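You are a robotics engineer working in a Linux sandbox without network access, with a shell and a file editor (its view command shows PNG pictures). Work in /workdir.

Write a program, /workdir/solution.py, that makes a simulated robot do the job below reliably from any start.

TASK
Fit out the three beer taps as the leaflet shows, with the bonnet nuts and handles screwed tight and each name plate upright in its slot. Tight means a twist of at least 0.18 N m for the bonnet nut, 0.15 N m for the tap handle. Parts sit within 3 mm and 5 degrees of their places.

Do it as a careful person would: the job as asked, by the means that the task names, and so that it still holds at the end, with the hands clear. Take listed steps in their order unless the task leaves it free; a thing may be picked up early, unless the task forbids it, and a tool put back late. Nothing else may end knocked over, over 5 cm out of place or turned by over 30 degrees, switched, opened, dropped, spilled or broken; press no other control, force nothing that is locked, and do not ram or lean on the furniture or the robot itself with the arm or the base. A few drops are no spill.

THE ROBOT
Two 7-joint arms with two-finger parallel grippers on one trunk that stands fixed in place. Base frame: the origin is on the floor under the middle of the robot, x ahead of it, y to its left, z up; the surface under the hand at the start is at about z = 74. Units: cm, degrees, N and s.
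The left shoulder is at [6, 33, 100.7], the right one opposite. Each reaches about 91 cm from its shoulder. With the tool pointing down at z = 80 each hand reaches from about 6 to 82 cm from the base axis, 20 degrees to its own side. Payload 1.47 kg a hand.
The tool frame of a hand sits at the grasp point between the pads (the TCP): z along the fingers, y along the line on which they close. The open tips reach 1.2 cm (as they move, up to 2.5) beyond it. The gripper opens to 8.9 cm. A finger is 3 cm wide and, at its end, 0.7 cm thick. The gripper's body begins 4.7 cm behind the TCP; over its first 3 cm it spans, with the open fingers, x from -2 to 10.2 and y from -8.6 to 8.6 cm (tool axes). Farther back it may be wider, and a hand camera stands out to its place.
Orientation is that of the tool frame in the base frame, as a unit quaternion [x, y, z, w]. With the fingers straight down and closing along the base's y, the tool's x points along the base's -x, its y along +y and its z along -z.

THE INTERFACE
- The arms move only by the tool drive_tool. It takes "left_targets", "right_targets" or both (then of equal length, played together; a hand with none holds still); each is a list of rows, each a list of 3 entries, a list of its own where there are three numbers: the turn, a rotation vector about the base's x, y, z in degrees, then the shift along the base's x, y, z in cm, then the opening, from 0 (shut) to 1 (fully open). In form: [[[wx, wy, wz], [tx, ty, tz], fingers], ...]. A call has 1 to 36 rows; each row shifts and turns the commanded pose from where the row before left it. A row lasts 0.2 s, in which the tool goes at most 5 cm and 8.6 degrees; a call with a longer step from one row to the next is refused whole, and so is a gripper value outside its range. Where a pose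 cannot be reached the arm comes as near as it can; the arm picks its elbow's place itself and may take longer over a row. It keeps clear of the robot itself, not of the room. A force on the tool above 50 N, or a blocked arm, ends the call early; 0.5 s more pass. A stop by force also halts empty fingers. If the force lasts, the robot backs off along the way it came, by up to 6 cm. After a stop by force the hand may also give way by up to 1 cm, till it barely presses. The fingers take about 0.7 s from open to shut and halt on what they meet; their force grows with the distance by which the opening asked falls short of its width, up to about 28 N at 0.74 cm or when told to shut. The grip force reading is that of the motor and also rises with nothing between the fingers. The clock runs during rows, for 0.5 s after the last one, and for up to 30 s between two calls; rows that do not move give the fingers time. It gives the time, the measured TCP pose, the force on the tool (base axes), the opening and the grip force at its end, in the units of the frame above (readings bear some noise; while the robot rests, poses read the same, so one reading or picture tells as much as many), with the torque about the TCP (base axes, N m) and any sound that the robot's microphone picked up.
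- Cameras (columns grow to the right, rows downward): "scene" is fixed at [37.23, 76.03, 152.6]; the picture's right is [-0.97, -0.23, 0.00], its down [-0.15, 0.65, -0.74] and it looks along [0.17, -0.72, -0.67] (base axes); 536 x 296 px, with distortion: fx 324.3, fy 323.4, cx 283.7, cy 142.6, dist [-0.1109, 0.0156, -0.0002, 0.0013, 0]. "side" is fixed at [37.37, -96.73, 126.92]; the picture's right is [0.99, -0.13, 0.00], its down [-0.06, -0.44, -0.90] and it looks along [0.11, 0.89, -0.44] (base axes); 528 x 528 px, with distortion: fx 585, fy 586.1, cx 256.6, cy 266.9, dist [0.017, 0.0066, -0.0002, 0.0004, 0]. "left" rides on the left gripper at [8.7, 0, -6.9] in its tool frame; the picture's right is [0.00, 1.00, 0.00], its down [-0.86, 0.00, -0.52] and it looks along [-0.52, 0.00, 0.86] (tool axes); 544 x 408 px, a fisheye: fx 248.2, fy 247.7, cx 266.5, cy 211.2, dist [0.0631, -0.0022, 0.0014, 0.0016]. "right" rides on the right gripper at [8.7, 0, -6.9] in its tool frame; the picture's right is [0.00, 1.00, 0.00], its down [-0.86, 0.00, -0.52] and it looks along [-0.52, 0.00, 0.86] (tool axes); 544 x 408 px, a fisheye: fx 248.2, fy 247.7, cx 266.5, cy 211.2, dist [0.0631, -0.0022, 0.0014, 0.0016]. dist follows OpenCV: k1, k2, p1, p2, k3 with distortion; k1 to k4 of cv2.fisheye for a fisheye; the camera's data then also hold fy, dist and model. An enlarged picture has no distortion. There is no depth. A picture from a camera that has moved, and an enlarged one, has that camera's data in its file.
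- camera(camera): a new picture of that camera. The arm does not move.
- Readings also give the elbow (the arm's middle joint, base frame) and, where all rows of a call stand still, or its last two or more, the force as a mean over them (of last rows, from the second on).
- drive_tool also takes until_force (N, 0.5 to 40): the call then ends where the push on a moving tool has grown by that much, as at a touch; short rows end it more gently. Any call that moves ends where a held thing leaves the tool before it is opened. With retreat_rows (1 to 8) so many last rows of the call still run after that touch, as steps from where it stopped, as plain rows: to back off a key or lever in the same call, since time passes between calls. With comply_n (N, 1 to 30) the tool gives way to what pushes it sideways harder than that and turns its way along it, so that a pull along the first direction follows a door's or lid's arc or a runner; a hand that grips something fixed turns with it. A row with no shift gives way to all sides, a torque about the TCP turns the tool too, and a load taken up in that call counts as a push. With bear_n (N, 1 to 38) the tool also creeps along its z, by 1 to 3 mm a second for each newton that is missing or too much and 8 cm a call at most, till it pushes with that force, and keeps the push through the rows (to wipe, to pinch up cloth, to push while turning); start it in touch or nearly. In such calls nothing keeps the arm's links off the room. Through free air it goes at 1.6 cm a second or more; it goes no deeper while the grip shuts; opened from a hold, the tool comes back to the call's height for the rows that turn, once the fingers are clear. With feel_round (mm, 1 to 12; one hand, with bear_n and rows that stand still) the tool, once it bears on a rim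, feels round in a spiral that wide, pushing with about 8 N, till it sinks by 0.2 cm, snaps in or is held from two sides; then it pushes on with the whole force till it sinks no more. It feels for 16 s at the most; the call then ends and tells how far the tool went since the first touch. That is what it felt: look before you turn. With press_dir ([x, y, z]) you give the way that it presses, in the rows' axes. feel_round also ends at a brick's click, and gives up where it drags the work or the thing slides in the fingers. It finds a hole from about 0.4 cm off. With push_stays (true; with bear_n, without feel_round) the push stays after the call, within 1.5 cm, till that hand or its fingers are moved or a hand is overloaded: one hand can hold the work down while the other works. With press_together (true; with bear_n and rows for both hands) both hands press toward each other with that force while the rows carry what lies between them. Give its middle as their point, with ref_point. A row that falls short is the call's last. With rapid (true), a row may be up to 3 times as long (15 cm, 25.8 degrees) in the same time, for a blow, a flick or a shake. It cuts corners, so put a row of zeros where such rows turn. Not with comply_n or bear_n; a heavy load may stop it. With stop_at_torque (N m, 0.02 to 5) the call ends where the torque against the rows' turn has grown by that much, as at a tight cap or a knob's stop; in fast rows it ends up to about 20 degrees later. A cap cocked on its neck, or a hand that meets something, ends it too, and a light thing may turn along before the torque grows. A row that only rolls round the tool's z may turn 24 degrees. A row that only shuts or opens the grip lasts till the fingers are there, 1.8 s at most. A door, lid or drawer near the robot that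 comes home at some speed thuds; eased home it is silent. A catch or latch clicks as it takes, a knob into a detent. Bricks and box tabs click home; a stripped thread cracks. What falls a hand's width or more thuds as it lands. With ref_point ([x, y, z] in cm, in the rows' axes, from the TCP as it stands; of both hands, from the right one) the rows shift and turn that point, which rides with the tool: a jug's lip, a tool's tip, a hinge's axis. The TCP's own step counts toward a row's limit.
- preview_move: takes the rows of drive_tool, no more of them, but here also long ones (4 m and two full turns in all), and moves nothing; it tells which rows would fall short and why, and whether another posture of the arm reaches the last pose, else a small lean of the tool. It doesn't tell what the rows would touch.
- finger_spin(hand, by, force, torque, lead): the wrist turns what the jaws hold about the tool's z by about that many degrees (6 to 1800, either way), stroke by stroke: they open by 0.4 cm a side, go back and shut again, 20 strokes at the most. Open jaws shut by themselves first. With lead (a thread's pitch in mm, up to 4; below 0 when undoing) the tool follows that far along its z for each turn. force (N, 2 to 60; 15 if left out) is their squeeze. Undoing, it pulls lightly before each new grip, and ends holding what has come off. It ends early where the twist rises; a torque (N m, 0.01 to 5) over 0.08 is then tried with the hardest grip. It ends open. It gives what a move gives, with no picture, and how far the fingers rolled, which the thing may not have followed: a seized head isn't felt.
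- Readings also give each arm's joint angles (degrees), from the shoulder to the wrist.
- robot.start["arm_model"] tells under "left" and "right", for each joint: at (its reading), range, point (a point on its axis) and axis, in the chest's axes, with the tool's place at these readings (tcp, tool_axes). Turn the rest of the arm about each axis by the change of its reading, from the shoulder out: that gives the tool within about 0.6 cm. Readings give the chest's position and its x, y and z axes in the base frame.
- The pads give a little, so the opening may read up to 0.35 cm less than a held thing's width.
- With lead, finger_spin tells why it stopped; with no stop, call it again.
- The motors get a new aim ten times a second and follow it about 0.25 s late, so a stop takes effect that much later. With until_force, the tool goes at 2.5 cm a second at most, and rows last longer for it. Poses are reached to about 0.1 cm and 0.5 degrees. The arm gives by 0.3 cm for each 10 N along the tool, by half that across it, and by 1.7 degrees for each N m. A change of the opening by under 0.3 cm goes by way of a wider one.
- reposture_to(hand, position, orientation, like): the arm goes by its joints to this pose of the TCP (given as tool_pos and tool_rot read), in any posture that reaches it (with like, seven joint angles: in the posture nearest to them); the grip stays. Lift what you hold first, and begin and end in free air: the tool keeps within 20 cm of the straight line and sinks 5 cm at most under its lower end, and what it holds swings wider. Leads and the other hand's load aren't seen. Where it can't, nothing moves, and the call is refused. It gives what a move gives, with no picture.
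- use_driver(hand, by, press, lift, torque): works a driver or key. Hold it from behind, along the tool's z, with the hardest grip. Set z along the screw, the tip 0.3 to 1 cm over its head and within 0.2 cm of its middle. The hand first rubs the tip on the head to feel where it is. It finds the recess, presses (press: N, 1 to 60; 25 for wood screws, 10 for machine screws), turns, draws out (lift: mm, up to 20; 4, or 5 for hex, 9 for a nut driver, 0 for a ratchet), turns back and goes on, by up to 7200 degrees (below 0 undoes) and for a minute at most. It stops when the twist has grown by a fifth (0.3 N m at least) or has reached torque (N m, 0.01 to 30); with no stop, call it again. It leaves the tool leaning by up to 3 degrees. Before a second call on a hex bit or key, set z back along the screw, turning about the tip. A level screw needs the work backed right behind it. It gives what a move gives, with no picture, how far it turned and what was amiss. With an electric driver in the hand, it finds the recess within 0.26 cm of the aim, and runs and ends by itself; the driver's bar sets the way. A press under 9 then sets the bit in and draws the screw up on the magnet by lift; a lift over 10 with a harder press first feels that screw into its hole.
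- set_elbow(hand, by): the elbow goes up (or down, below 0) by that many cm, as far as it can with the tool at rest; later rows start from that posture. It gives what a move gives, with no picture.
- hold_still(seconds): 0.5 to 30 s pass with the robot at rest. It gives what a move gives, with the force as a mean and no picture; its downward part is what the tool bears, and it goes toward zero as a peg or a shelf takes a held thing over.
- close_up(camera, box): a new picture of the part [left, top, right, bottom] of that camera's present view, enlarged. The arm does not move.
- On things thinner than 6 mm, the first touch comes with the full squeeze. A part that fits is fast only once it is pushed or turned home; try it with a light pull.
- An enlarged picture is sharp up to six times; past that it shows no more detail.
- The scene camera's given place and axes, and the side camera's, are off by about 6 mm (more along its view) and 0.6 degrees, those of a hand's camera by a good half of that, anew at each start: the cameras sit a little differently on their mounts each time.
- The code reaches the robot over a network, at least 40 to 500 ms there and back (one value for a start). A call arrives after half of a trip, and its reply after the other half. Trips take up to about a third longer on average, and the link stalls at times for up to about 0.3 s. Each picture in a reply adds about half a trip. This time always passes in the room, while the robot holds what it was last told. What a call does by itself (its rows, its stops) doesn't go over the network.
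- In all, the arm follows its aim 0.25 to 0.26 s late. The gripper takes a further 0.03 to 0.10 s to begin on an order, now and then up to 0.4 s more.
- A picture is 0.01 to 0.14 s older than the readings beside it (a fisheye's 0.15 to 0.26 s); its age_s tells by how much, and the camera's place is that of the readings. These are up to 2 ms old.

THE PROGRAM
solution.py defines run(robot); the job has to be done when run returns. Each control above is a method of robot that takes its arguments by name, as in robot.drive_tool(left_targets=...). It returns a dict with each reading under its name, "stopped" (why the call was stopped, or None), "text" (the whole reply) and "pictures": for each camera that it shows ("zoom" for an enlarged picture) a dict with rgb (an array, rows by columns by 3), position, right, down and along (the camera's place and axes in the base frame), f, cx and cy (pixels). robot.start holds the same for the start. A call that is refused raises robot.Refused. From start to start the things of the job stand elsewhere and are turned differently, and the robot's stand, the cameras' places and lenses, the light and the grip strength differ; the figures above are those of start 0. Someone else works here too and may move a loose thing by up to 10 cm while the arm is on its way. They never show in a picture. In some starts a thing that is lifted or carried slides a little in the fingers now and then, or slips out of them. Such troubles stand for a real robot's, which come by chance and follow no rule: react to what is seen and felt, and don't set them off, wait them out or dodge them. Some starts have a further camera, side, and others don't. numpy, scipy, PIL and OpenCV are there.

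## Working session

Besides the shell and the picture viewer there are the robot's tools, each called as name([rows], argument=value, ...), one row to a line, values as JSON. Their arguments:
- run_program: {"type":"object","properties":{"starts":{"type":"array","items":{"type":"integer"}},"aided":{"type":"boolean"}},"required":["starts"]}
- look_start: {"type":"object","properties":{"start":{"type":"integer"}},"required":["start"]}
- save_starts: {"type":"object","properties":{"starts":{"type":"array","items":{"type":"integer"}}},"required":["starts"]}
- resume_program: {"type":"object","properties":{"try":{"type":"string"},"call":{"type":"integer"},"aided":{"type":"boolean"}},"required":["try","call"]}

Start 0 reads:
clock: 0.0
left_tool_pos: [37.55, 11.12, 109.76]
left_tool_rot: [0.0, 1.0, 0.0, 0.0]
left_force: [1.3, -0.1, -0.2]
left_wrist_torque: [0.01, -0.02, 0.01]
left_opening: 8.88
left_gripper_force: 0.1
left_joint angles: [51.7, -18.6, -13.8, 113.7, -4.4, 84.4, -141.0]
left_elbow: [4.06, 37.14, 130.15]
right_tool_pos: [40.08, -23.16, 103.82]
right_tool_rot: [0.0, 1.0, 0.0, 0.001]
right_force: [0.7, 0.5, 0.8]
right_wrist_torque: [0.01, -0.03, 0.03]
right_opening: 8.88
right_gripper_force: 0.1
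right_joint angles: [76.6, -38.6, -45.4, 127.3, -26.7, 82.8, -138.2]
right_elbow: [6.2, -49.02, 125.87]
chest position: [-0.0, 0.0, 100.69]
chest axes: [[1.0, 0.0004, 0.0], [-0.0004, 1.0, 0.0], [0.0, 0.0, 1.0]]
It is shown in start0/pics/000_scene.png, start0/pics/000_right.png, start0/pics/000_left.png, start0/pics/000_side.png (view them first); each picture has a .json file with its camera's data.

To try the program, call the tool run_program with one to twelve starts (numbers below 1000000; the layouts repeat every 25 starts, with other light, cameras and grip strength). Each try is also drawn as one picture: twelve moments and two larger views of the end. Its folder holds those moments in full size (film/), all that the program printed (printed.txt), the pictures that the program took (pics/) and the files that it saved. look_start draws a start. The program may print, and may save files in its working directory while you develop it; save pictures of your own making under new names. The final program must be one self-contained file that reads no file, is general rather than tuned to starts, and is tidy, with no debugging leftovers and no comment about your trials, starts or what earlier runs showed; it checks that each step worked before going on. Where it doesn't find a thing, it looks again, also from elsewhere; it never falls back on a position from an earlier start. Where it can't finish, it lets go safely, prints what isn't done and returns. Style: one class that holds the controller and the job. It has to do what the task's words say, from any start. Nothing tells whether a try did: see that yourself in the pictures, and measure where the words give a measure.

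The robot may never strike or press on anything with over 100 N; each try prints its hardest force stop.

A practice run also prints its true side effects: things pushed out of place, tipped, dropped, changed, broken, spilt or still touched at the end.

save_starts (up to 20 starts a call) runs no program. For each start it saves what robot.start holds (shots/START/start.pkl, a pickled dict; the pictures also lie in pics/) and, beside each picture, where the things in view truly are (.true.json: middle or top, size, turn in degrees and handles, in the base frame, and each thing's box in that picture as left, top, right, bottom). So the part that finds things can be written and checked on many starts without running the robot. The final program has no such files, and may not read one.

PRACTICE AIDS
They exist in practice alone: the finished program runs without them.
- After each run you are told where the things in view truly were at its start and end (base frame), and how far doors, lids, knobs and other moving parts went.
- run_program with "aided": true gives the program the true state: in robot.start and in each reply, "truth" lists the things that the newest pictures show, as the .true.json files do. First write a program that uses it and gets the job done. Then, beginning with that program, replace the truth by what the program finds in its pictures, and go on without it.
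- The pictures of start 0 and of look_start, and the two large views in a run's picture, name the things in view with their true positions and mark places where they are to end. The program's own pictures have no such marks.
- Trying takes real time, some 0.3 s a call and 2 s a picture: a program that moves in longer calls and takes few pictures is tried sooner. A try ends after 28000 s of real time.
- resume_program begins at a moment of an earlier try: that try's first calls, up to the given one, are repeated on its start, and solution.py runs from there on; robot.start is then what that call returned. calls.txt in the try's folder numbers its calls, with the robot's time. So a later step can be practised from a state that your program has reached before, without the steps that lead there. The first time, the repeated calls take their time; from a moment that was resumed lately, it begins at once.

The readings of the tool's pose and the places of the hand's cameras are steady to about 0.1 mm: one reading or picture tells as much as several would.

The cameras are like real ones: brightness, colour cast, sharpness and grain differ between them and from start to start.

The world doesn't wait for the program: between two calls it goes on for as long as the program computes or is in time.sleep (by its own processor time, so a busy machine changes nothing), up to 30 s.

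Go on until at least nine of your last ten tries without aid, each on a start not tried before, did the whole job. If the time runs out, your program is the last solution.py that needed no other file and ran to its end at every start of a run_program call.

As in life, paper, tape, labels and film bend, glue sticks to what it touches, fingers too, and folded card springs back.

```bash
cd /workdir; ls -laR . | head -50; cat start0/pics/*.json; nproc; free -g; python3 -c "import sys,numpy,scipy,cv2,PIL;print(sys.version,numpy.__version__,scipy.__version__,cv2.__version__,PIL.__version__)"
```

```text
.:
total 16
drwxr-xr-x  4 agent agent 4096 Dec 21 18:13 .
drwxr-xr-x 22 root  root  4096 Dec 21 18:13 ..
drwxr-xr-x  2 agent agent 4096 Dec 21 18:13 pics
drwxr-xr-x  3 agent agent 4096 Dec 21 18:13 start0

./pics:
total 8
drwxr-xr-x 2 agent agent 4096 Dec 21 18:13 .
drwxr-xr-x 4 agent agent 4096 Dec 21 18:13 ..

./start0:
total 12
drwxr-xr-x 3 agent agent 4096 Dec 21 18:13 .
drwxr-xr-x 4 agent agent 4096 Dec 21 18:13 ..
drwxr-xr-x 2 agent agent 4096 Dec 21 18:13 pics

./start0/pics:
total 1228
drwxr-xr-x 2 agent agent   4096 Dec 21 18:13 .
drwxr-xr-x 3 agent agent   4096 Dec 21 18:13 ..
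-rw-r--r-- 1 agent agent    271 Jan  1  1970 000_left.json
-rw-r--r-- 1 agent agent 288508 Jan  1  1970 000_left.png
-rw-r--r-- 1 agent agent    271 Jan  1  1970 000_right.json
-rw-r--r-- 1 agent agent 288567 Jan  1  1970 000_right.png
-rw-r--r-- 1 agent agent    275 Jan  1  1970 000_scene.json
-rw-r--r-- 1 agent agent 245886 Jan  1  1970 000_scene.png
-rw-r--r-- 1 agent agent    274 Jan  1  1970 000_side.json
-rw-r--r-- 1 agent agent 401134 Jan  1  1970 000_side.png
{"position": [28.99, 11.14, 116.75], "right": [-0.0006, 1.0, -0.0008], "down": [0.8555, 0.0009, 0.5178], "along": [0.5178, -0.0003, -0.8555], "f": 248.2, "cx": 266.5, "cy": 211.2, "fy": 247.7, "dist": [0.0631, -0.0022, 0.0014, 0.0016], "model": "fisheye", "age_s": 0.208}{"position": [31.43, -23.18, 110.79], "right": [0.0006, 1.0, -0.0015], "down": [0.8552, 0.0002, 0.5184], "along": [0.5184, -0.0016, -0.8552], "f": 248.2, "cx": 266.5, "cy": 211.2, "fy": 247.7, "dist": [0.0631, -0.0022, 0.0014, 0.0016], "model": "fisheye", "age_s": 0.212}{"position": [37.23, 76.03, 152.6], "right": [-0.9731, -0.2302, 0.0], "down": [-0.1539, 0.6507, -0.7435], "along": [0.1712, -0.7236, -0.6687], "f": 324.3, "cx": 283.7, "cy": 142.6, "fy": 323.4, "dist": [-0.1109, 0.0156, -0.0002, 0.0013, 0], "model": "radial", "age_s": 0.038}{"position": [37.37, -96.73, 126.92], "right": [0.9919, -0.1274, 0.0], "down": [-0.0565, -0.4401, -0.8962], "along": [0.1142, 0.8889, -0.4437], "f": 585.0, "cx": 256.6, "cy": 266.9, "fy": 586.1, "dist": [0.017, 0.0066, -0.0002, 0.0004, 0], "model": "radial", "age_s": 0.044}2
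               total        used        free      shared  buff/cache   available
Mem:               3           0           3           0           0           3
Swap:              0           0           0
3.13.15 (main, Aug  5 2026, 12:25:43) [GCC 15.3.0] 2.3.5 1.16.1 4.12.0 12.3.0
```

View /workdir/start0/pics/000_scene.png

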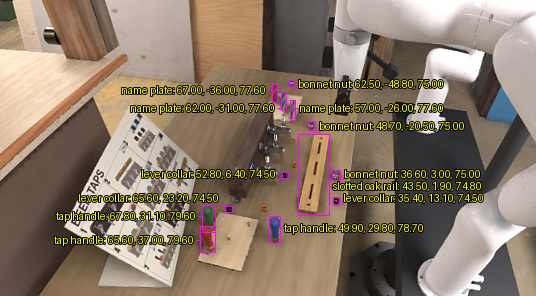

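View /workdir/start0/pics/000_right.png

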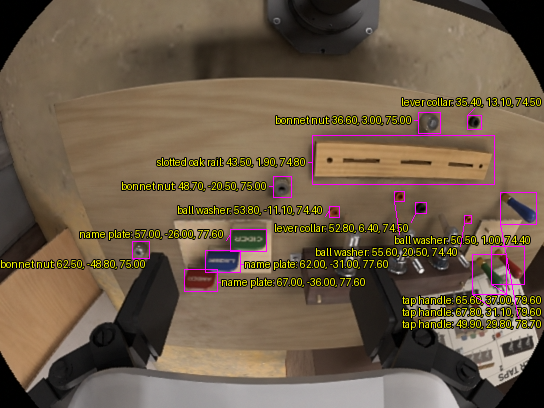

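View /workdir/start0/pics/000_left.png

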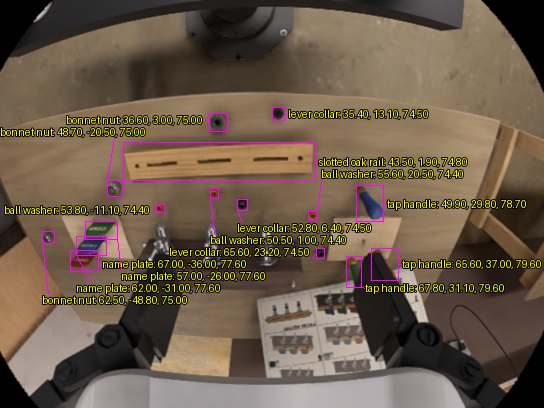

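View /workdir/start0/pics/000_side.png

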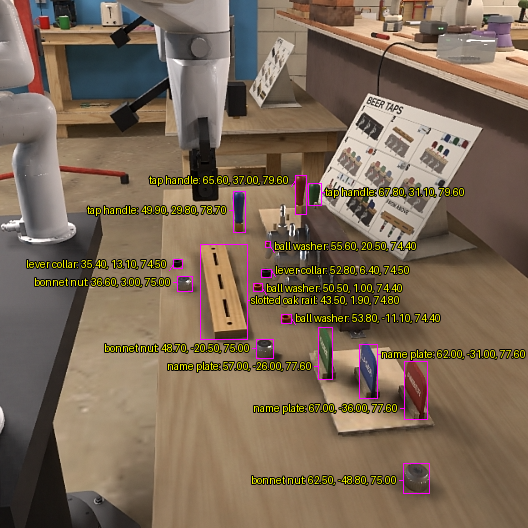

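save_starts(starts=[0,1,2,3,4,5,6,7,8,9,10,11,12])

```text
shots/0: start.pkl, pics/000_scene.true.json, pics/000_right.true.json, pics/000_left.true.json, pics/000_side.true.json
shots/1: start.pkl, pics/000_scene.true.json, pics/000_right.true.json, pics/000_left.true.json, pics/000_side.true.json
shots/2: start.pkl, pics/000_scene.true.json, pics/000_right.true.json, pics/000_left.true.json, pics/000_side.true.json
shots/3: start.pkl, pics/000_scene.true.json, pics/000_right.true.json, pics/000_left.true.json, pics/000_side.true.json
shots/4: start.pkl, pics/000_scene.true.json, pics/000_right.true.json, pics/000_left.true.json, pics/000_side.true.json
shots/5: start.pkl, pics/000_scene.true.json, pics/000_right.true.json, pics/000_left.true.json, pics/000_side.true.json
shots/6: start.pkl, pics/000_scene.true.json, pics/000_right.true.json, pics/000_left.true.json, pics/000_side.true.json
shots/7: start.pkl, pics/000_scene.true.json, pics/000_right.true.json, pics/000_left.true.json, pics/000_side.true.json
shots/8: start.pkl, pics/000_scene.true.json, pics/000_right.true.json, pics/000_left.true.json, pics/000_side.true.json
shots/9: start.pkl, pics/000_scene.true.json, pics/000_right.true.json, pics/000_left.true.json, pics/000_side.true.json
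shots/10: start.pkl, pics/000_scene.true.json, pics/000_right.true.json, pics/000_left.true.json, pics/000_side.true.json
shots/11: start.pkl, pics/000_scene.true.json, pics/000_right.true.json, pics/000_left.true.json, pics/000_side.true.json
shots/12: start.pkl, pics/000_scene.true.json, pics/000_right.true.json, pics/000_left.true.json, pics/000_side.true.json
```

look_start(start=1)

```text
clock: 0.0
left_tool_pos: [45.59, -7.94, 104.68]
left_tool_rot: [0.0, 1.0, 0.0, 0.0]
left_force: [0.0, 0.7, -0.2]
left_wrist_torque: [0.01, -0.04, -0.02]
left_opening: 8.9
left_gripper_force: 0.2
left_joint angles: [40.4, 18.7, 7.0, 79.9, -2.3, 81.5, -132.6]
left_elbow: [16.6, 23.55, 126.76]
right_tool_pos: [37.48, -54.61, 111.08]
right_tool_rot: [0.0, 1.0, 0.0, 0.0]
right_force: [0.1, 0.5, -0.4]
right_wrist_torque: [0.03, 0.01, -0.01]
right_opening: 8.88
right_gripper_force: 0.1
right_joint angles: [-53.3, -18.8, 15.2, 111.6, 4.9, 86.6, 140.8]
right_elbow: [4.3, -28.34, 130.25]
chest position: [-0.01, 0.02, 100.7]
chest axes: [[1.0, 0.0, 0.0], [0.0, 1.0, 0.0], [0.0, 0.0, 1.0]]
pictures: runs/002_start1/pics/000_scene.png, runs/002_start1/pics/000_right.png, runs/002_start1/pics/000_left.png, runs/002_start1/pics/000_side.png
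```

```bash
cd /workdir; ls shots/*/pics | head -40; cat shots/0/pics/000_scene.true.json; echo; cat shots/0/pics/000_left.true.json; python3 -c "
import pickle
d=pickle.load(open('shots/0/start.pkl','rb'))
for k,v in d.items():
    if k!='pictures': print(k, v)
for k,v in d['pictures'].items(): print(k,{a:(b if a!='rgb' else b.shape) for a,b in v.items()})
"
```

```text
shots/0/pics:
000_left.json
000_left.png
000_left.true.json
000_right.json
000_right.png
000_right.true.json
000_scene.json
000_scene.png
000_scene.true.json
000_side.json
000_side.png
000_side.true.json

shots/1/pics:
000_left.json
000_left.png
000_left.true.json
000_right.json
000_right.png
000_right.true.json
000_scene.json
000_scene.png
000_scene.true.json
000_side.json
000_side.png
000_side.true.json

shots/10/pics:
000_left.json
000_left.png
000_left.true.json
000_right.json
000_right.png
000_right.true.json
000_scene.json
000_scene.png
000_scene.true.json
000_side.json
000_side.png
{"time_s": 0.0, "things": [{"name": "slotted oak rail", "centre": [43.5, 1.9, 74.8], "size": [34.8, 5.4, 1.6], "yaw": -89.0, "tilt": 0, "foot_top_z": [74.0, 75.6], "box": [298, 134, 329, 215]}, {"name": "ball washer", "centre": [53.8, -11.1, 74.4], "size": [1.7, 1.6, 0.8], "yaw": -88.0, "tilt": 0, "foot_top_z": [74.0, 74.8]}, {"name": "lever collar", "centre": [52.8, 6.4, 74.5], "size": [1.9, 1.8, 1.1], "yaw": -14.0, "tilt": 0, "foot_top_z": [74.0, 75.1], "box": [282, 172, 288, 178]}, {"name": "name plate", "centre": [67.0, -36.0, 77.6], "size": [6.0, 0.5, 6.0], "yaw": -90.0, "tilt": 0, "foot_top_z": [74.6, 80.6], "box": [272, 84, 277, 102]}, {"name": "ball washer", "centre": [50.5, 1.0, 74.4], "size": [1.7, 1.6, 0.8], "yaw": -127.0, "tilt": 0, "foot_top_z": [74.0, 74.8]}, {"name": "lever collar", "centre": [65.6, 23.2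, 74.5], "size": [1.9, 1.8, 1.1], "yaw": -19.0, "tilt": 0, "foot_top_z": [74.0, 75.1], "box": [225, 206, 232, 212]}, {"name": "name plate", "centre": [57.0, -26.0, 77.6], "size": [6.0, 0.5, 6.0], "yaw": -90.0, "tilt": 0, "foot_top_z": [74.6, 80.6], "box": [290, 100, 295, 120]}, {"name": "ball washer", "centre": [55.6, 20.5, 74.4], "size": [1.7, 1.6, 0.8], "yaw": 121.0, "tilt": 0, "foot_top_z": [74.0, 74.8]}, {"name": "lever collar", "centre": [35.4, 13.1, 74.5], "size": [1.9, 1.8, 1.1], "yaw": -86.0, "tilt": 0, "foot_top_z": [74.0, 75.1], "box": [333, 197, 339, 205]}, {"name": "name plate", "centre": [62.0, -31.0, 77.6], "size": [6.0, 0.5, 6.0], "yaw": -90.0, "tilt": 0, "foot_top_z": [74.6, 80.6], "box": [281, 92, 286, 110]}, {"name": "bonnet nut", "centre": [36.6, 3.0, 75.0], "size": [2.7, 2.7, 2.0], "yaw": 18.0, "tilt": 0, "foot_top_z": [74.0, 76.0], "box": [332, 170, 340, 180]}, {"name": "tap handle", "centre": [65.6, 37.0, 79.6], "size": [2.8, 2.8, 9.5], "yaw": 131.0, "tilt": 0, "foot_top_z": [74.9, 84.4], "box": [200, 226, 215, 252]}, {"name": "bonnet nut", "centre": [48.7, -20.5, 75.0], "size": [2.7, 2.7, 2.0], "yaw": 22.0, "tilt": 0, "foot_top_z": [74.0, 76.0], "box": [308, 121, 315, 130]}, {"name": "tap handle", "centre": [67.8, 31.1, 79.6], "size": [2.8, 2.8, 9.5], "yaw": -98.0, "tilt": 0, "foot_top_z": [74.9, 84.4], "box": [202, 205, 215, 232]}, {"name": "bonnet nut", "centre": [62.5, -48.8, 75.0], "size": [2.7, 2.7, 2.0], "yaw": 9.0, "tilt": 0, "foot_top_z": [74.0, 76.0], "box": [289, 80, 294, 87]}, {"name": "tap handle", "centre": [49.9, 29.8, 78.7], "size": [2.8, 2.8, 9.5], "yaw": 33.0, "tilt": 0, "foot_top_z": [74.0, 83.5], "box": [269, 216, 280, 243]}]}
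{"time_s": 0.0, "things": [{"name": "slotted oak rail", "centre": [43.5, 1.9, 74.8], "size": [34.8, 5.4, 1.6], "yaw": -89.0, "tilt": 0, "foot_top_z": [74.0, 75.6], "box": [123, 142, 315, 180]}, {"name": "ball washer", "centre": [53.8, -11.1, 74.4], "size": [1.7, 1.6, 0.8], "yaw": -88.0, "tilt": 0, "foot_top_z": [74.0, 74.8], "box": [156, 204, 164, 212]}, {"name": "lever collar", "centre": [52.8, 6.4, 74.5], "size": [1.9, 1.8, 1.1], "yaw": -14.0, "tilt": 0, "foot_top_z": [74.0, 75.1], "box": [237, 199, 247, 210]}, {"name": "name plate", "centre": [67.0, -36.0, 77.6], "size": [6.0, 0.5, 6.0], "yaw": -90.0, "tilt": 0, "foot_top_z": [74.6, 80.6], "box": [70, 250, 98, 271]}, {"name": "ball washer", "centre": [50.5, 1.0, 74.4], "size": [1.7, 1.6, 0.8], "yaw": -127.0, "tilt": 0, "foot_top_z": [74.0, 74.8], "box": [210, 188, 218, 198]}, {"name": "lever collar", "centre": [65.6, 23.2, 74.5], "size": [1.9, 1.8, 1.1], "yaw": -19.0, "tilt": 0, "foot_top_z": [74.0, 75.1], "box": [316, 248, 324, 258]}, {"name": "name plate", "centre": [57.0, -26.0, 77.6], "size": [6.0, 0.5, 6.0], "yaw": -90.0, "tilt": 0, "foot_top_z": [74.6, 80.6], "box": [85, 221, 117, 239]}, {"name": "ball washer", "centre": [55.6, 20.5, 74.4], "size": [1.7, 1.6, 0.8], "yaw": 121.0, "tilt": 0, "foot_top_z": [74.0, 74.8], "box": [308, 211, 317, 220]}, {"name": "lever collar", "centre": [35.4, 13.1, 74.5], "size": [1.9, 1.8, 1.1], "yaw": -86.0, "tilt": 0, "foot_top_z": [74.0, 75.1], "box": [272, 107, 284, 120]}, {"name": "name plate", "centre": [62.0, -31.0, 77.6], "size": [6.0, 0.5, 6.0], "yaw": -90.0, "tilt": 0, "foot_top_z": [74.6, 80.6], "box": [76, 236, 106, 255]}, {"name": "bonnet nut", "centre": [36.6, 3.0, 75.0], "size": [2.7, 2.7, 2.0], "yaw": 18.0, "tilt": 0, "foot_top_z": [74.0, 76.0], "box": [209, 113, 227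, 131]}, {"name": "tap handle", "centre": [65.6, 37.0, 79.6], "size": [2.8, 2.8, 9.5], "yaw": 131.0, "tilt": 0, "foot_top_z": [74.9, 84.4], "box": [371, 248, 398, 280]}, {"name": "bonnet nut", "centre": [48.7, -20.5, 75.0], "size": [2.7, 2.7, 2.0], "yaw": 22.0, "tilt": 0, "foot_top_z": [74.0, 76.0], "box": [107, 180, 122, 196]}, {"name": "tap handle", "centre": [67.8, 31.1, 79.6], "size": [2.8, 2.8, 9.5], "yaw": -98.0, "tilt": 0, "foot_top_z": [74.9, 84.4], "box": [346, 256, 361, 287]}, {"name": "bonnet nut", "centre": [62.5, -48.8, 75.0], "size": [2.7, 2.7, 2.0], "yaw": 9.0, "tilt": 0, "foot_top_z": [74.0, 76.0], "box": [42, 231, 54, 243]}, {"name": "tap handle", "centre": [49.9, 29.8, 78.7], "size": [2.8, 2.8, 9.5], "yaw": 33.0, "tilt": 0, "foot_top_z": [74.0, 83.5], "box": [356, 185, 383, 221]}]}stopped None
text clock: 0.0
left_tool_pos: [37.55, 11.12, 109.76]
left_tool_rot: [0.0, 1.0, 0.0, 0.0]
left_force: [1.3, -0.1, -0.2]
left_wrist_torque: [0.01, -0.02, 0.01]
left_opening: 8.88
left_gripper_force: 0.1
left_joint angles: [51.7, -18.6, -13.8, 113.7, -4.4, 84.4, -141.0]
left_elbow: [4.06, 37.14, 130.15]
right_tool_pos: [40.08, -23.16, 103.82]
right_tool_rot: [0.0, 1.0, 0.0, 0.001]
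right_force: [0.7, 0.5, 0.8]
right_wrist_torque: [0.01, -0.03, 0.03]
right_opening: 8.88
right_gripper_force: 0.1
right_joint angles: [76.6, -38.6, -45.4, 127.3, -26.7, 82.8, -138.2]
right_elbow: [6.2, -49.02, 125.87]
chest position: [-0.0, 0.0, 100.69]
chest axes: [[1.0, 0.0004, 0.0], [-0.0004, 1.0, 0.0], [0.0, 0.0, 1.0]]
clock 0.0
left_tool_pos [37.55, 11.12, 109.76]
left_tool_rot [0.0, 1.0, 0.0, 0.0]
left_force [1.3, -0.1, -0.2]
left_wrist_torque [0.01, -0.02, 0.01]
left_opening 8.88
left_gripper_force 0.1
left_joint angles [51.7, -18.6, -13.8, 113.7, -4.4, 84.4, -141.0]
left_elbow [4.06, 37.14, 130.15]
right_tool_pos [40.08, -23.16, 103.82]
right_tool_rot [0.0, 1.0, 0.0, 0.001]
right_force [0.7, 0.5, 0.8]
right_wrist_torque [0.01, -0.03, 0.03]
right_opening 8.88
right_gripper_force 0.1
right_joint angles [76.6, -38.6, -45.4, 127.3, -26.7, 82.8, -138.2]
right_elbow [6.2, -49.02, 125.87]
chest position [-0.0, 0.0, 100.69]
chest axes [[1.0, 0.0004, 0.0], [-0.0004, 1.0, 0.0], [0.0, 0.0, 1.0]]
arm_model {'left': {'at': [51.68, -18.61, -13.83, 113.72, -4.41, 84.4, -141.0], 'range': [[-175.0, 175.0], [-116.0, 118.0], [-175.0, 175.0], [-3.0, 181.0], [-175.0, 175.0], [-95.0, 178.0], [-175.0, 175.0]], 'point': [[6.0, 33.0, 0.0], [6.0, 33.0, 0.0], [0.2, 40.34, 27.77], [4.18, 37.32, 29.39], [31.64, 15.87, 33.75], [31.64, 15.87, 33.75], [37.55, 11.09, 24.05]], 'axis': [[0.0, 0.0, -1.0], [0.7846, 0.6201, 0.0], [0.1979, -0.2504, -0.9477], [0.6213, 0.7798, -0.0763], [-0.7737, 0.626, 0.0975], [0.629, 0.7774, 0.0003], [-0.0003, -0.0001, 1.0]], 'slides': [False, False, False, False, False, False, False], 'tcp': [37.56, 11.09, 9.07], 'tool_axes': [[-1.0, -0.0005, -0.0003], [-0.0005, 1.0, 0.0001], [0.0003, 0.0001, -1.0]]}, 'right': {'at': [76.63, -38.63, -45.44, 127.31, -26.69, 82.79, -138.18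], 'range': [[-175.0, 175.0], [-116.0, 118.0], [-175.0, 175.0], [-3.0, 181.0], [-175.0, 175.0], [-95.0, 178.0], [-175.0, 175.0]], 'point': [[6.0, -33.0, 0.0], [6.0, -33.0, 0.0], [1.77, -50.79, 22.89], [6.08, -48.86, 25.19], [34.37, -28.22, 27.78], [34.37, -28.22, 27.78], [40.04, -23.16, 18.08]], 'axis': [[0.0, 0.0, 1.0], [-0.9729, 0.2312, 0.0], [-0.1444, -0.6073, 0.7812], [-0.5539, 0.7038, 0.4448], [0.7397, 0.6612, -0.1252], [-0.6666, 0.7454, -0.001], [0.0009, -0.0005, -1.0]], 'slides': [False, False, False, False, False, False, False], 'tcp': [40.06, -23.17, 3.1], 'tool_axes': [[-1.0, 0.0002, -0.0009], [0.0002, 1.0, -0.0005], [0.0009, -0.0005, -1.0]]}}
scene {'position': array([ 37.23,  76.03, 152.6 ]), 'right': array([-0.9731, -0.2302,  0.    ]), 'down': array([-0.1539,  0.6507, -0.7435]), 'along': array([ 0.1712, -0.7236, -0.6687]), 'f': 324.3, 'cx': 283.7, 'cy': 142.6, 'fy': 323.4, 'dist': array([-0.1109,  0.0156, -0.0002,  0.0013,  0.    ]), 'model': 'radial', 'age_s': 0.038, 'rgb': (296, 536, 3)}
right {'position': array([ 31.43, -23.18, 110.79]), 'right': array([ 6.0e-04,  1.0e+00, -1.5e-03]), 'down': array([8.552e-01, 2.000e-04, 5.184e-01]), 'along': array([ 0.5184, -0.0016, -0.8552]), 'f': 248.2, 'cx': 266.5, 'cy': 211.2, 'fy': 247.7, 'dist': array([ 0.0631, -0.0022,  0.0014,  0.0016]), 'model': 'fisheye', 'age_s': 0.212, 'rgb': (408, 544, 3)}
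left {'position': array([ 28.99,  11.14, 116.75]), 'right': array([-6.e-04,  1.e+00, -8.e-04]), 'down': array([0.8555, 0.0009, 0.5178]), 'along': array([ 5.178e-01, -3.000e-04, -8.555e-01]), 'f': 248.2, 'cx': 266.5, 'cy': 211.2, 'fy': 247.7, 'dist': array([ 0.0631, -0.0022,  0.0014,  0.0016]), 'model': 'fisheye', 'age_s': 0.208, 'rgb': (408, 544, 3)}
side {'position': array([ 37.37, -96.73, 126.92]), 'right': array([ 0.9919, -0.1274,  0.    ]), 'down': array([-0.0565, -0.4401, -0.8962]), 'along': array([ 0.1142,  0.8889, -0.4437]), 'f': 585.0, 'cx': 256.6, 'cy': 266.9, 'fy': 586.1, 'dist': array([ 0.017 ,  0.0066, -0.0002,  0.0004,  0.    ]), 'model': 'radial', 'age_s': 0.044, 'rgb': (528, 528, 3)}
```

View /workdir/runs/002_start1/pics/000_scene.png

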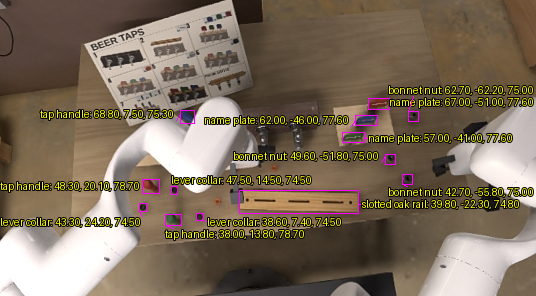

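View /workdir/runs/002_start1/pics/000_side.png

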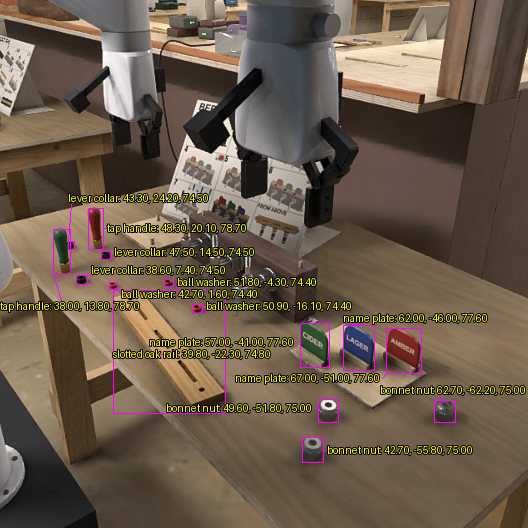

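save_starts(starts=[13,14,15,16,17,18,19,20,21,22,23,24])

```text
shots/13: start.pkl, pics/000_scene.true.json, pics/000_right.true.json, pics/000_left.true.json, pics/000_side.true.json
shots/14: start.pkl, pics/000_scene.true.json, pics/000_right.true.json, pics/000_left.true.json, pics/000_side.true.json
shots/15: start.pkl, pics/000_scene.true.json, pics/000_right.true.json, pics/000_left.true.json, pics/000_side.true.json
shots/16: start.pkl, pics/000_scene.true.json, pics/000_right.true.json, pics/000_left.true.json, pics/000_side.true.json
shots/17: start.pkl, pics/000_scene.true.json, pics/000_right.true.json, pics/000_left.true.json, pics/000_side.true.json
shots/18: start.pkl, pics/000_scene.true.json, pics/000_right.true.json, pics/000_left.true.json, pics/000_side.true.json
shots/19: start.pkl, pics/000_scene.true.json, pics/000_right.true.json, pics/000_left.true.json, pics/000_side.true.json
shots/20: start.pkl, pics/000_scene.true.json, pics/000_right.true.json, pics/000_left.true.json, pics/000_side.true.json
shots/21: start.pkl, pics/000_scene.true.json, pics/000_right.true.json, pics/000_left.true.json, pics/000_side.true.json
shots/22: start.pkl, pics/000_scene.true.json, pics/000_right.true.json, pics/000_left.true.json, pics/000_side.true.json
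shots/23: start.pkl, pics/000_scene.true.json, pics/000_right.true.json, pics/000_left.true.json, pics/000_side.true.json
shots/24: start.pkl, pics/000_scene.true.json, pics/000_right.true.json, pics/000_left.true.json, pics/000_side.true.json
```

```bash
cd /workdir; cat > lay.py <<'E'
import json,glob,pickle,sys
for s in range(25):
    th={}
    for f in glob.glob(f'shots/{s}/pics/*.true.json'):
        for t in json.load(open(f))['things']:
            th[(t['name'],tuple(t.get('centre',t.get('top'))))]=t
    d=pickle.load(open(f'shots/{s}/start.pkl','rb'))
    print('==',s,list(d['pictures']),d['left_tool_pos'],d['right_tool_pos'],d['chest position'], d['pictures']['scene']['position'])
    for k in sorted(th):
        t=th[k]; print('   ',k[0],k[1],t['size'],t['yaw'],t['tilt'],t['foot_top_z'], {a:b for a,b in t.items() if a not in('name','centre','size','yaw','tilt','foot_top_z','box')} or '')
E
python3 lay.py > lay.txt; head -150 lay.txt
```

```text
== 0 ['scene', 'right', 'left', 'side'] [37.55, 11.12, 109.76] [40.08, -23.16, 103.82] [-0.0, 0.0, 100.69] [ 37.23  76.03 152.6 ]
    ball washer (50.5, 1.0, 74.4) [1.7, 1.6, 0.8] -127.0 0 [74.0, 74.8] 
    ball washer (53.8, -11.1, 74.4) [1.7, 1.6, 0.8] -88.0 0 [74.0, 74.8] 
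    ball washer (55.6, 20.5, 74.4) [1.7, 1.6, 0.8] 121.0 0 [74.0, 74.8] 
    bonnet nut (36.6, 3.0, 75.0) [2.7, 2.7, 2.0] 18.0 0 [74.0, 76.0] 
    bonnet nut (48.7, -20.5, 75.0) [2.7, 2.7, 2.0] 22.0 0 [74.0, 76.0] 
    bonnet nut (62.5, -48.8, 75.0) [2.7, 2.7, 2.0] 9.0 0 [74.0, 76.0] 
    lever collar (35.4, 13.1, 74.5) [1.9, 1.8, 1.1] -86.0 0 [74.0, 75.1] 
    lever collar (52.8, 6.4, 74.5) [1.9, 1.8, 1.1] -14.0 0 [74.0, 75.1] 
    lever collar (65.6, 23.2, 74.5) [1.9, 1.8, 1.1] -19.0 0 [74.0, 75.1] 
    name plate (57.0, -26.0, 77.6) [6.0, 0.5, 6.0] -90.0 0 [74.6, 80.6] 
    name plate (62.0, -31.0, 77.6) [6.0, 0.5, 6.0] -90.0 0 [74.6, 80.6] 
    name plate (67.0, -36.0, 77.6) [6.0, 0.5, 6.0] -90.0 0 [74.6, 80.6] 
    slotted oak rail (43.5, 1.9, 74.8) [34.8, 5.4, 1.6] -89.0 0 [74.0, 75.6] 
    tap handle (49.9, 29.8, 78.7) [2.8, 2.8, 9.5] 33.0 0 [74.0, 83.5] 
    tap handle (65.6, 37.0, 79.6) [2.8, 2.8, 9.5] 131.0 0 [74.9, 84.4] 
    tap handle (67.8, 31.1, 79.6) [2.8, 2.8, 9.5] -98.0 0 [74.9, 84.4] 
== 1 ['scene', 'right', 'left', 'side'] [45.59, -7.94, 104.68] [37.48, -54.61, 111.08] [-0.01, 0.02, 100.7] [ 22.3  -15.33 188.07]
    ball washer (42.7, 1.6, 74.4) [1.7, 1.6, 0.8] -61.0 0 [74.0, 74.8] 
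    ball washer (50.9, -16.1, 74.4) [1.7, 1.6, 0.8] 178.0 0 [74.0, 74.8] 
    ball washer (51.8, -4.3, 74.4) [1.7, 1.6, 0.8] 39.0 0 [74.0, 74.8] 
    bonnet nut (42.7, -55.8, 75.0) [2.7, 2.7, 2.0] -6.0 0 [74.0, 76.0] 
    bonnet nut (49.6, -51.8, 75.0) [2.7, 2.7, 2.0] 57.0 0 [74.0, 76.0] 
    bonnet nut (62.7, -62.2, 75.0) [2.7, 2.7, 2.0] 159.0 0 [74.0, 76.0] 
    lever collar (38.6, 7.4, 74.5) [1.9, 1.8, 1.1] 121.0 0 [74.0, 75.1] 
    lever collar (43.3, 24.2, 74.5) [1.9, 1.8, 1.1] -64.0 0 [74.0, 75.1] 
    lever collar (47.5, 14.5, 74.5) [1.9, 1.8, 1.1] 105.0 0 [74.0, 75.1] 
    name plate (57.0, -41.0, 77.6) [6.0, 0.5, 6.0] -90.0 0 [74.6, 80.6] 
    name plate (62.0, -46.0, 77.6) [6.0, 0.5, 6.0] -90.0 0 [74.6, 80.6] 
    name plate (67.0, -51.0, 77.6) [6.0, 0.5, 6.0] -90.0 0 [74.6, 80.6] 
    slotted oak rail (39.8, -22.3, 74.8) [34.8, 5.4, 1.6] -98.0 0 [74.0, 75.6] 
    tap handle (38.0, 13.8, 78.7) [2.8, 2.8, 9.5] -30.0 0 [74.0, 83.5] 
    tap handle (48.3, 20.1, 78.7) [2.8, 2.8, 9.5] -180.0 0 [74.0, 83.5] 
    tap handle (68.8, 7.5, 75.3) [2.8, 2.8, 9.5] 139.0 89 [73.2, 77.4] 
== 2 ['scene', 'right', 'left', 'side'] [44.45, 12.95, 105.65] [42.77, -17.76, 106.61] [0.02, -0.0, 100.7] [  4.2   81.34 151.6 ]
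    ball washer (45.9, 45.6, 74.4) [1.7, 1.6, 0.8] 69.0 0 [74.0, 74.8] 
    ball washer (49.5, 33.9, 74.4) [1.7, 1.6, 0.8] -179.0 0 [74.0, 74.8] 
    ball washer (53.5, 16.7, 74.4) [1.7, 1.6, 0.8] -32.0 0 [74.0, 74.8] 
    bonnet nut (40.9, -20.9, 75.0) [2.7, 2.7, 2.0] -94.0 0 [74.0, 76.0] 
    bonnet nut (61.8, -37.4, 75.0) [2.7, 2.7, 2.0] -154.0 0 [74.0, 76.0] 
    bonnet nut (77.3, -14.5, 75.0) [2.7, 2.7, 2.0] 175.0 0 [74.0, 76.0] 
    lever collar (31.4, 9.1, 74.5) [1.9, 1.8, 1.1] -89.0 0 [74.0, 75.1] 
    lever collar (45.6, 23.8, 74.5) [1.9, 1.8, 1.1] 59.0 0 [74.0, 75.1] 
    lever collar (59.6, 53.2, 74.5) [1.9, 1.8, 1.1] -30.0 0 [74.0, 75.1] 
    name plate (52.0, -16.0, 77.6) [6.0, 0.5, 6.0] -90.0 0 [74.6, 80.6] 
    name plate (57.0, -21.0, 77.6) [6.0, 0.5, 6.0] -90.0 0 [74.6, 80.6] 
    name plate (62.0, -26.0, 77.6) [6.0, 0.5, 6.0] -90.0 0 [74.6, 80.6] 
    slotted oak rail (38.1, 12.7, 74.8) [34.8, 5.4, 1.6] -86.0 0 [74.0, 75.6] 
    tap handle (30.6, 35.6, 78.7) [2.8, 2.8, 9.5] -108.0 0 [74.0, 83.5] 
    tap handle (41.4, 36.4, 78.7) [2.8, 2.8, 9.5] -78.0 0 [74.0, 83.5] 
    tap handle (43.5, 50.5, 78.7) [2.8, 2.8, 9.5] -1.0 0 [74.0, 83.5] 
== 3 ['scene', 'right', 'left', 'side'] [38.36, 7.9, 111.96] [42.36, -25.32, 109.64] [-0.01, 0.01, 100.71] [ 11.14  78.65 152.24]
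    ball washer (35.6, 18.0, 74.4) [1.7, 1.6, 0.8] -17.0 0 [74.0, 74.8] 
    ball washer (45.2, 41.0, 74.4) [1.7, 1.6, 0.8] 89.0 0 [74.0, 74.8] 
    ball washer (55.1, 36.5, 74.4) [1.7, 1.6, 0.8] -61.0 0 [74.0, 74.8] 
    bonnet nut (36.4, -9.7, 75.0) [2.7, 2.7, 2.0] -34.0 0 [74.0, 76.0] 
    bonnet nut (49.0, -18.4, 75.0) [2.7, 2.7, 2.0] 41.0 0 [74.0, 76.0] 
    bonnet nut (57.9, -36.4, 75.0) [2.7, 2.7, 2.0] -33.0 0 [74.0, 76.0] 
    lever collar (52.1, -0.3, 74.5) [1.9, 1.8, 1.1] 110.0 0 [74.0, 75.1] 
    lever collar (52.3, 19.1, 74.5) [1.9, 1.8, 1.1] 180.0 0 [74.0, 75.1] 
    name plate (57.0, -21.0, 77.6) [6.0, 0.5, 6.0] -90.0 0 [74.6, 80.6] 
    name plate (62.0, -26.0, 77.6) [6.0, 0.5, 6.0] -90.0 0 [74.6, 80.6] 
    name plate (67.0, -31.0, 77.6) [6.0, 0.5, 6.0] -90.0 0 [74.6, 80.6] 
    slotted oak rail (44.7, 2.6, 74.8) [34.8, 5.4, 1.6] 85.0 0 [74.0, 75.6] 
    tap handle (41.6, 29.6, 78.7) [2.8, 2.8, 9.5] 64.0 0 [74.0, 83.5] 
    tap handle (47.9, 34.5, 78.7) [2.8, 2.8, 9.5] -164.0 0 [74.0, 83.5] 
    tap handle (48.0, 25.7, 78.7) [2.8, 2.8, 9.5] -3.0 0 [74.0, 83.5] 
== 4 ['scene', 'right', 'left', 'side'] [38.63, 6.46, 105.05] [35.5, -16.55, 112.22] [0.01, -0.01, 100.7] [  43.09 -107.47  162.65]
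    ball washer (45.8, 33.9, 74.4) [1.7, 1.6, 0.8] 93.0 0 [74.0, 74.8] 
    ball washer (46.4, 30.1, 74.4) [1.7, 1.6, 0.8] -121.0 0 [74.0, 74.8] 
    ball washer (59.1, 17.6, 74.4) [1.7, 1.6, 0.8] 134.0 0 [74.0, 74.8] 
    bonnet nut (50.4, -40.4, 75.0) [2.7, 2.7, 2.0] -161.0 0 [74.0, 76.0] 
    bonnet nut (51.3, -20.0, 75.0) [2.7, 2.7, 2.0] -173.0 0 [74.0, 76.0] 
    bonnet nut (78.1, -1.2, 75.0) [2.7, 2.7, 2.0] 10.0 0 [74.0, 76.0] 
    lever collar (35.6, 17.1, 74.5) [1.9, 1.8, 1.1] 81.0 0 [74.0, 75.1] 
    lever collar (38.6, -13.6, 74.5) [1.9, 1.8, 1.1] 90.0 0 [74.0, 75.1] 
    lever collar (46.1, 43.6, 74.5) [1.9, 1.8, 1.1] 170.0 0 [74.0, 75.1] 
    name plate (57.0, -26.0, 77.6) [6.0, 0.5, 6.0] -90.0 0 [74.6, 80.6] 
    name plate (62.0, -31.0, 77.6) [6.0, 0.5, 6.0] -90.0 0 [74.6, 80.6] 
    name plate (67.0, -36.0, 77.6) [6.0, 0.5, 6.0] -90.0 0 [74.6, 80.6] 
    slotted oak rail (47.0, 4.8, 74.8) [34.8, 5.4, 1.6] -88.0 0 [74.0, 75.6] 
    tap handle (50.9, 36.9, 78.7) [2.8, 2.8, 9.5] 51.0 0 [74.0, 83.5] 
    tap handle (56.2, 30.6, 79.6) [2.8, 2.8, 9.5] -143.0 0 [74.9, 84.4] 
    tap handle (67.4, 46.0, 78.7) [2.8, 2.8, 9.5] 85.0 0 [74.0, 83.5] 
== 5 ['scene', 'right', 'left', 'side'] [39.0, 3.75, 104.98] [38.52, -25.57, 112.29] [-0.01, 0.0, 100.68] [ 13.58  68.76 164.33]
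    ball washer (47.6, 24.4, 74.4) [1.7, 1.6, 0.8] -15.0 0 [74.0, 74.8] 
    ball washer (58.6, -5.0, 74.4) [1.7, 1.6, 0.8] 140.0 0 [74.0, 74.8] 
    ball washer (60.9, 4.4, 74.4) [1.7, 1.6, 0.8] 57.0 0 [74.0, 74.8] 
    bonnet nut (43.9, -29.6, 75.0) [2.7, 2.7, 2.0] 0.0 0 [74.0, 76.0] 
    bonnet nut (48.5, -20.6, 75.0) [2.7, 2.7, 2.0] 15.0 0 [74.0, 76.0] 
    bonnet nut (83.9, -31.5, 75.0) [2.7, 2.7, 2.0] -145.0 0 [74.0, 76.0] 
    lever collar (38.6, 29.0, 74.5) [1.9, 1.8, 1.1] 39.0 0 [74.0, 75.1] 
    lever collar (67.6, 49.6, 74.5) [1.9, 1.8, 1.1] 32.0 0 [74.0, 75.1] 
    lever collar (70.1, 41.0, 74.5) [1.9, 1.8, 1.1] 102.0 0 [74.0, 75.1] 
    name plate (57.0, -26.0, 77.6) [6.0, 0.5, 6.0] -90.0 0 [74.6, 80.6] 
    name plate (62.0, -31.0, 77.6) [6.0, 0.5, 6.0] -90.0 0 [74.6, 80.6] 
    name plate (67.0, -36.0, 77.6) [6.0, 0.5, 6.0] -90.0 0 [74.6, 80.6] 
    slotted oak rail (40.0, -0.7, 74.8) [34.8, 5.4, 1.6] -87.0 0 [74.0, 75.6] 
    tap handle (44.7, 33.5, 78.7) [2.8, 2.8, 9.5] -123.0 0 [74.0, 83.5] 
    tap handle (48.8, 14.4, 78.7) [2.8, 2.8, 9.5] 103.0 0 [74.0, 83.5] 
    tap handle (69.0, 10.9, 78.7) [2.8, 2.8, 9.5] -150.0 0 [74.0, 83.5] 
== 6 ['scene', 'right', 'left', 'side'] [37.76, 10.42, 107.3] [38.16, -26.11, 109.26] [0.0, -0.0, 100.7] [ 95.68  56.13 159.24]
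    ball washer (42.6, 28.7, 74.4) [1.7, 1.6, 0.8] 40.0 0 [74.0, 74.8] 
    ball washer (46.8, 38.6, 74.4) [1.7, 1.6, 0.8] -99.0 0 [74.0, 74.8] 
    ball washer (56.0, 23.4, 74.4) [1.7, 1.6, 0.8] 76.0 0 [74.0, 74.8] 
    bonnet nut (47.8, -18.9, 75.0) [2.7, 2.7, 2.0] 10.0 0 [74.0, 76.0] 
    bonnet nut (71.4, -19.8, 75.0) [2.7, 2.7, 2.0] 110.0 0 [74.0, 76.0] 
    bonnet nut (79.4, -23.4, 75.0) [2.7, 2.7, 2.0] -151.0 0 [74.0, 76.0] 
    lever collar (39.2, 33.8, 74.5) [1.9, 1.8, 1.1] 36.0 0 [74.0, 75.1] 
    lever collar (44.4, 44.6, 74.5) [1.9, 1.8, 1.1] -45.0 0 [74.0, 75.1] 
    lever collar (47.9, 51.1, 74.5) [1.9, 1.8, 1.1] -46.0 0 [74.0, 75.1] 
    name plate (52.0, -26.0, 77.6) [6.0, 0.5, 6.0] -90.0 0 [74.6, 80.6] 
    name plate (57.0, -31.0, 77.6) [6.0, 0.5, 6.0] -90.0 0 [74.6, 80.6] 
    name plate (62.0, -36.0, 77.6) [6.0, 0.5, 6.0] -90.0 0 [74.6, 80.6] 
    slotted oak rail (35.8, 5.4, 74.8) [34.8, 5.4, 1.6] 83.0 0 [74.0, 75.6] 
    tap handle (31.3, 29.3, 78.7) [2.8, 2.8, 9.5] 71.0 0 [74.0, 83.5] 
    tap handle (35.9, 36.8, 78.7) [2.8, 2.8, 9.5] 10.0 0 [74.0, 83.5] 
    tap handle (57.8, 40.6, 79.6) [2.8, 2.8, 9.5] 28.0 0 [74.9, 84.4] 
== 7 ['scene', 'right', 'left', 'side'] [31.81, 3.86, 114.5] [37.48, -27.15, 106.86] [0.01, -0.01, 100.69] [ 12.08  74.13 162.74]
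    ball washer (25.9, -5.2, 74.4) [1.7, 1.6, 0.8] 163.0 0 [74.0, 74.8] 
    ball washer (33.9, 41.6, 74.4) [1.7, 1.6, 0.8] -47.0 0 [74.0, 74.8] 
    ball washer (36.7, 29.4, 74.4) [1.7, 1.6, 0.8] -58.0 0 [74.0, 74.8] 
    bonnet nut (25.0, 7.8, 75.0) [2.7, 2.7, 2.0] -134.0 0 [74.0, 76.0] 
    bonnet nut (33.3, -14.1, 75.0) [2.7, 2.7, 2.0] 160.0 0 [74.0, 76.0] 
    bonnet nut (52.6, -41.4, 75.0) [2.7, 2.7, 2.0] 18.0 0 [74.0, 76.0] 
    lever collar (37.6, 35.1, 74.5) [1.9, 1.8, 1.1] -132.0 0 [74.0, 75.1] 
    lever collar (39.5, 9.2, 74.5) [1.9, 1.8, 1.1] -142.0 0 [74.0, 75.1] 
    lever collar (54.4, 23.3, 74.5) [1.9, 1.8, 1.1] -124.0 0 [74.0, 75.1] 
    name plate (47.0, -26.0, 77.6) [6.0, 0.5, 6.0] -90.0 0 [74.6, 80.6] 
    name plate (52.0, -31.0, 77.6) [6.0, 0.5, 6.0] -90.0 0 [74.6, 80.6] 
    name plate (57.0, -36.0, 77.6) [6.0, 0.5, 6.0] -90.0 0 [74.6, 80.6] 
    slotted oak rail (33.5, 8.4, 74.8) [34.8, 5.4, 1.6] -90.0 0 [74.0, 75.6] 
    tap handle (26.4, 18.4, 78.7) [2.8, 2.8, 9.5] -152.0 0 [74.0, 83.5] 
    tap handle (45.7, 7.6, 78.7) [2.8, 2.8, 9.5] -116.0 0 [74.0, 83.5] 
    tap handle (52.2, 45.8, 75.2) [2.8, 2.8, 9.5] 175.0 87 [73.0, 77.4] 
== 8 ['scene', 'right', 'left', 'side'] [43.99, 14.31, 106.34] [42.05, -19.32, 103.64] [0.01, -0.01, 100.7] [ 13.17  75.03 149.83]
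    ball washer (28.9, 16.2, 74.4) [1.7, 1.6, 0.8] 104.0 0 [74.0, 74.8] 
    ball washer (39.7, 44.9, 74.4) [1.7, 1.6, 0.8] 147.0 0 [74.0, 74.8] 
    ball washer (46.5, 28.6, 74.4) [1.7, 1.6, 0.8] 127.0 0 [74.0, 74.8] 
    bonnet nut (45.9, -19.4, 75.0) [2.7, 2.7, 2.0] -70.0 0 [74.0, 76.0] 
    bonnet nut (55.6, -34.8, 75.0) [2.7, 2.7, 2.0] 96.0 0 [74.0, 76.0] 
    bonnet nut (81.5, -8.2, 75.0) [2.7, 2.7, 2.0] -111.0 0 [74.0, 76.0] 
    lever collar (30.4, 5.3, 74.5) [1.9, 1.8, 1.1] 140.0 0 [74.0, 75.1] 
    lever collar (38.9, 32.7, 74.5) [1.9, 1.8, 1.1] -91.0 0 [74.0, 75.1] 
    lever collar (47.4, 24.4, 74.5) [1.9, 1.8, 1.1] 127.0 0 [74.0, 75.1] 
    name plate (52.0, -16.0, 77.6) [6.0, 0.5, 6.0] -90.0 0 [74.6, 80.6] 
    name plate (57.0, -21.0, 77.6) [6.0, 0.5, 6.0] -90.0 0 [74.6, 80.6] 
    name plate (62.0, -26.0, 77.6) [6.0, 0.5, 6.0] -90.0 0 [74.6, 80.6] 
    slotted oak rail (39.3, 9.7, 74.8) [34.8, 5.4, 1.6] -96.0 0 [74.0, 75.6] 
    tap handle (31.1, 21.7, 78.7) [2.8, 2.8, 9.5] 99.0 0 [74.0, 83.5] 
```

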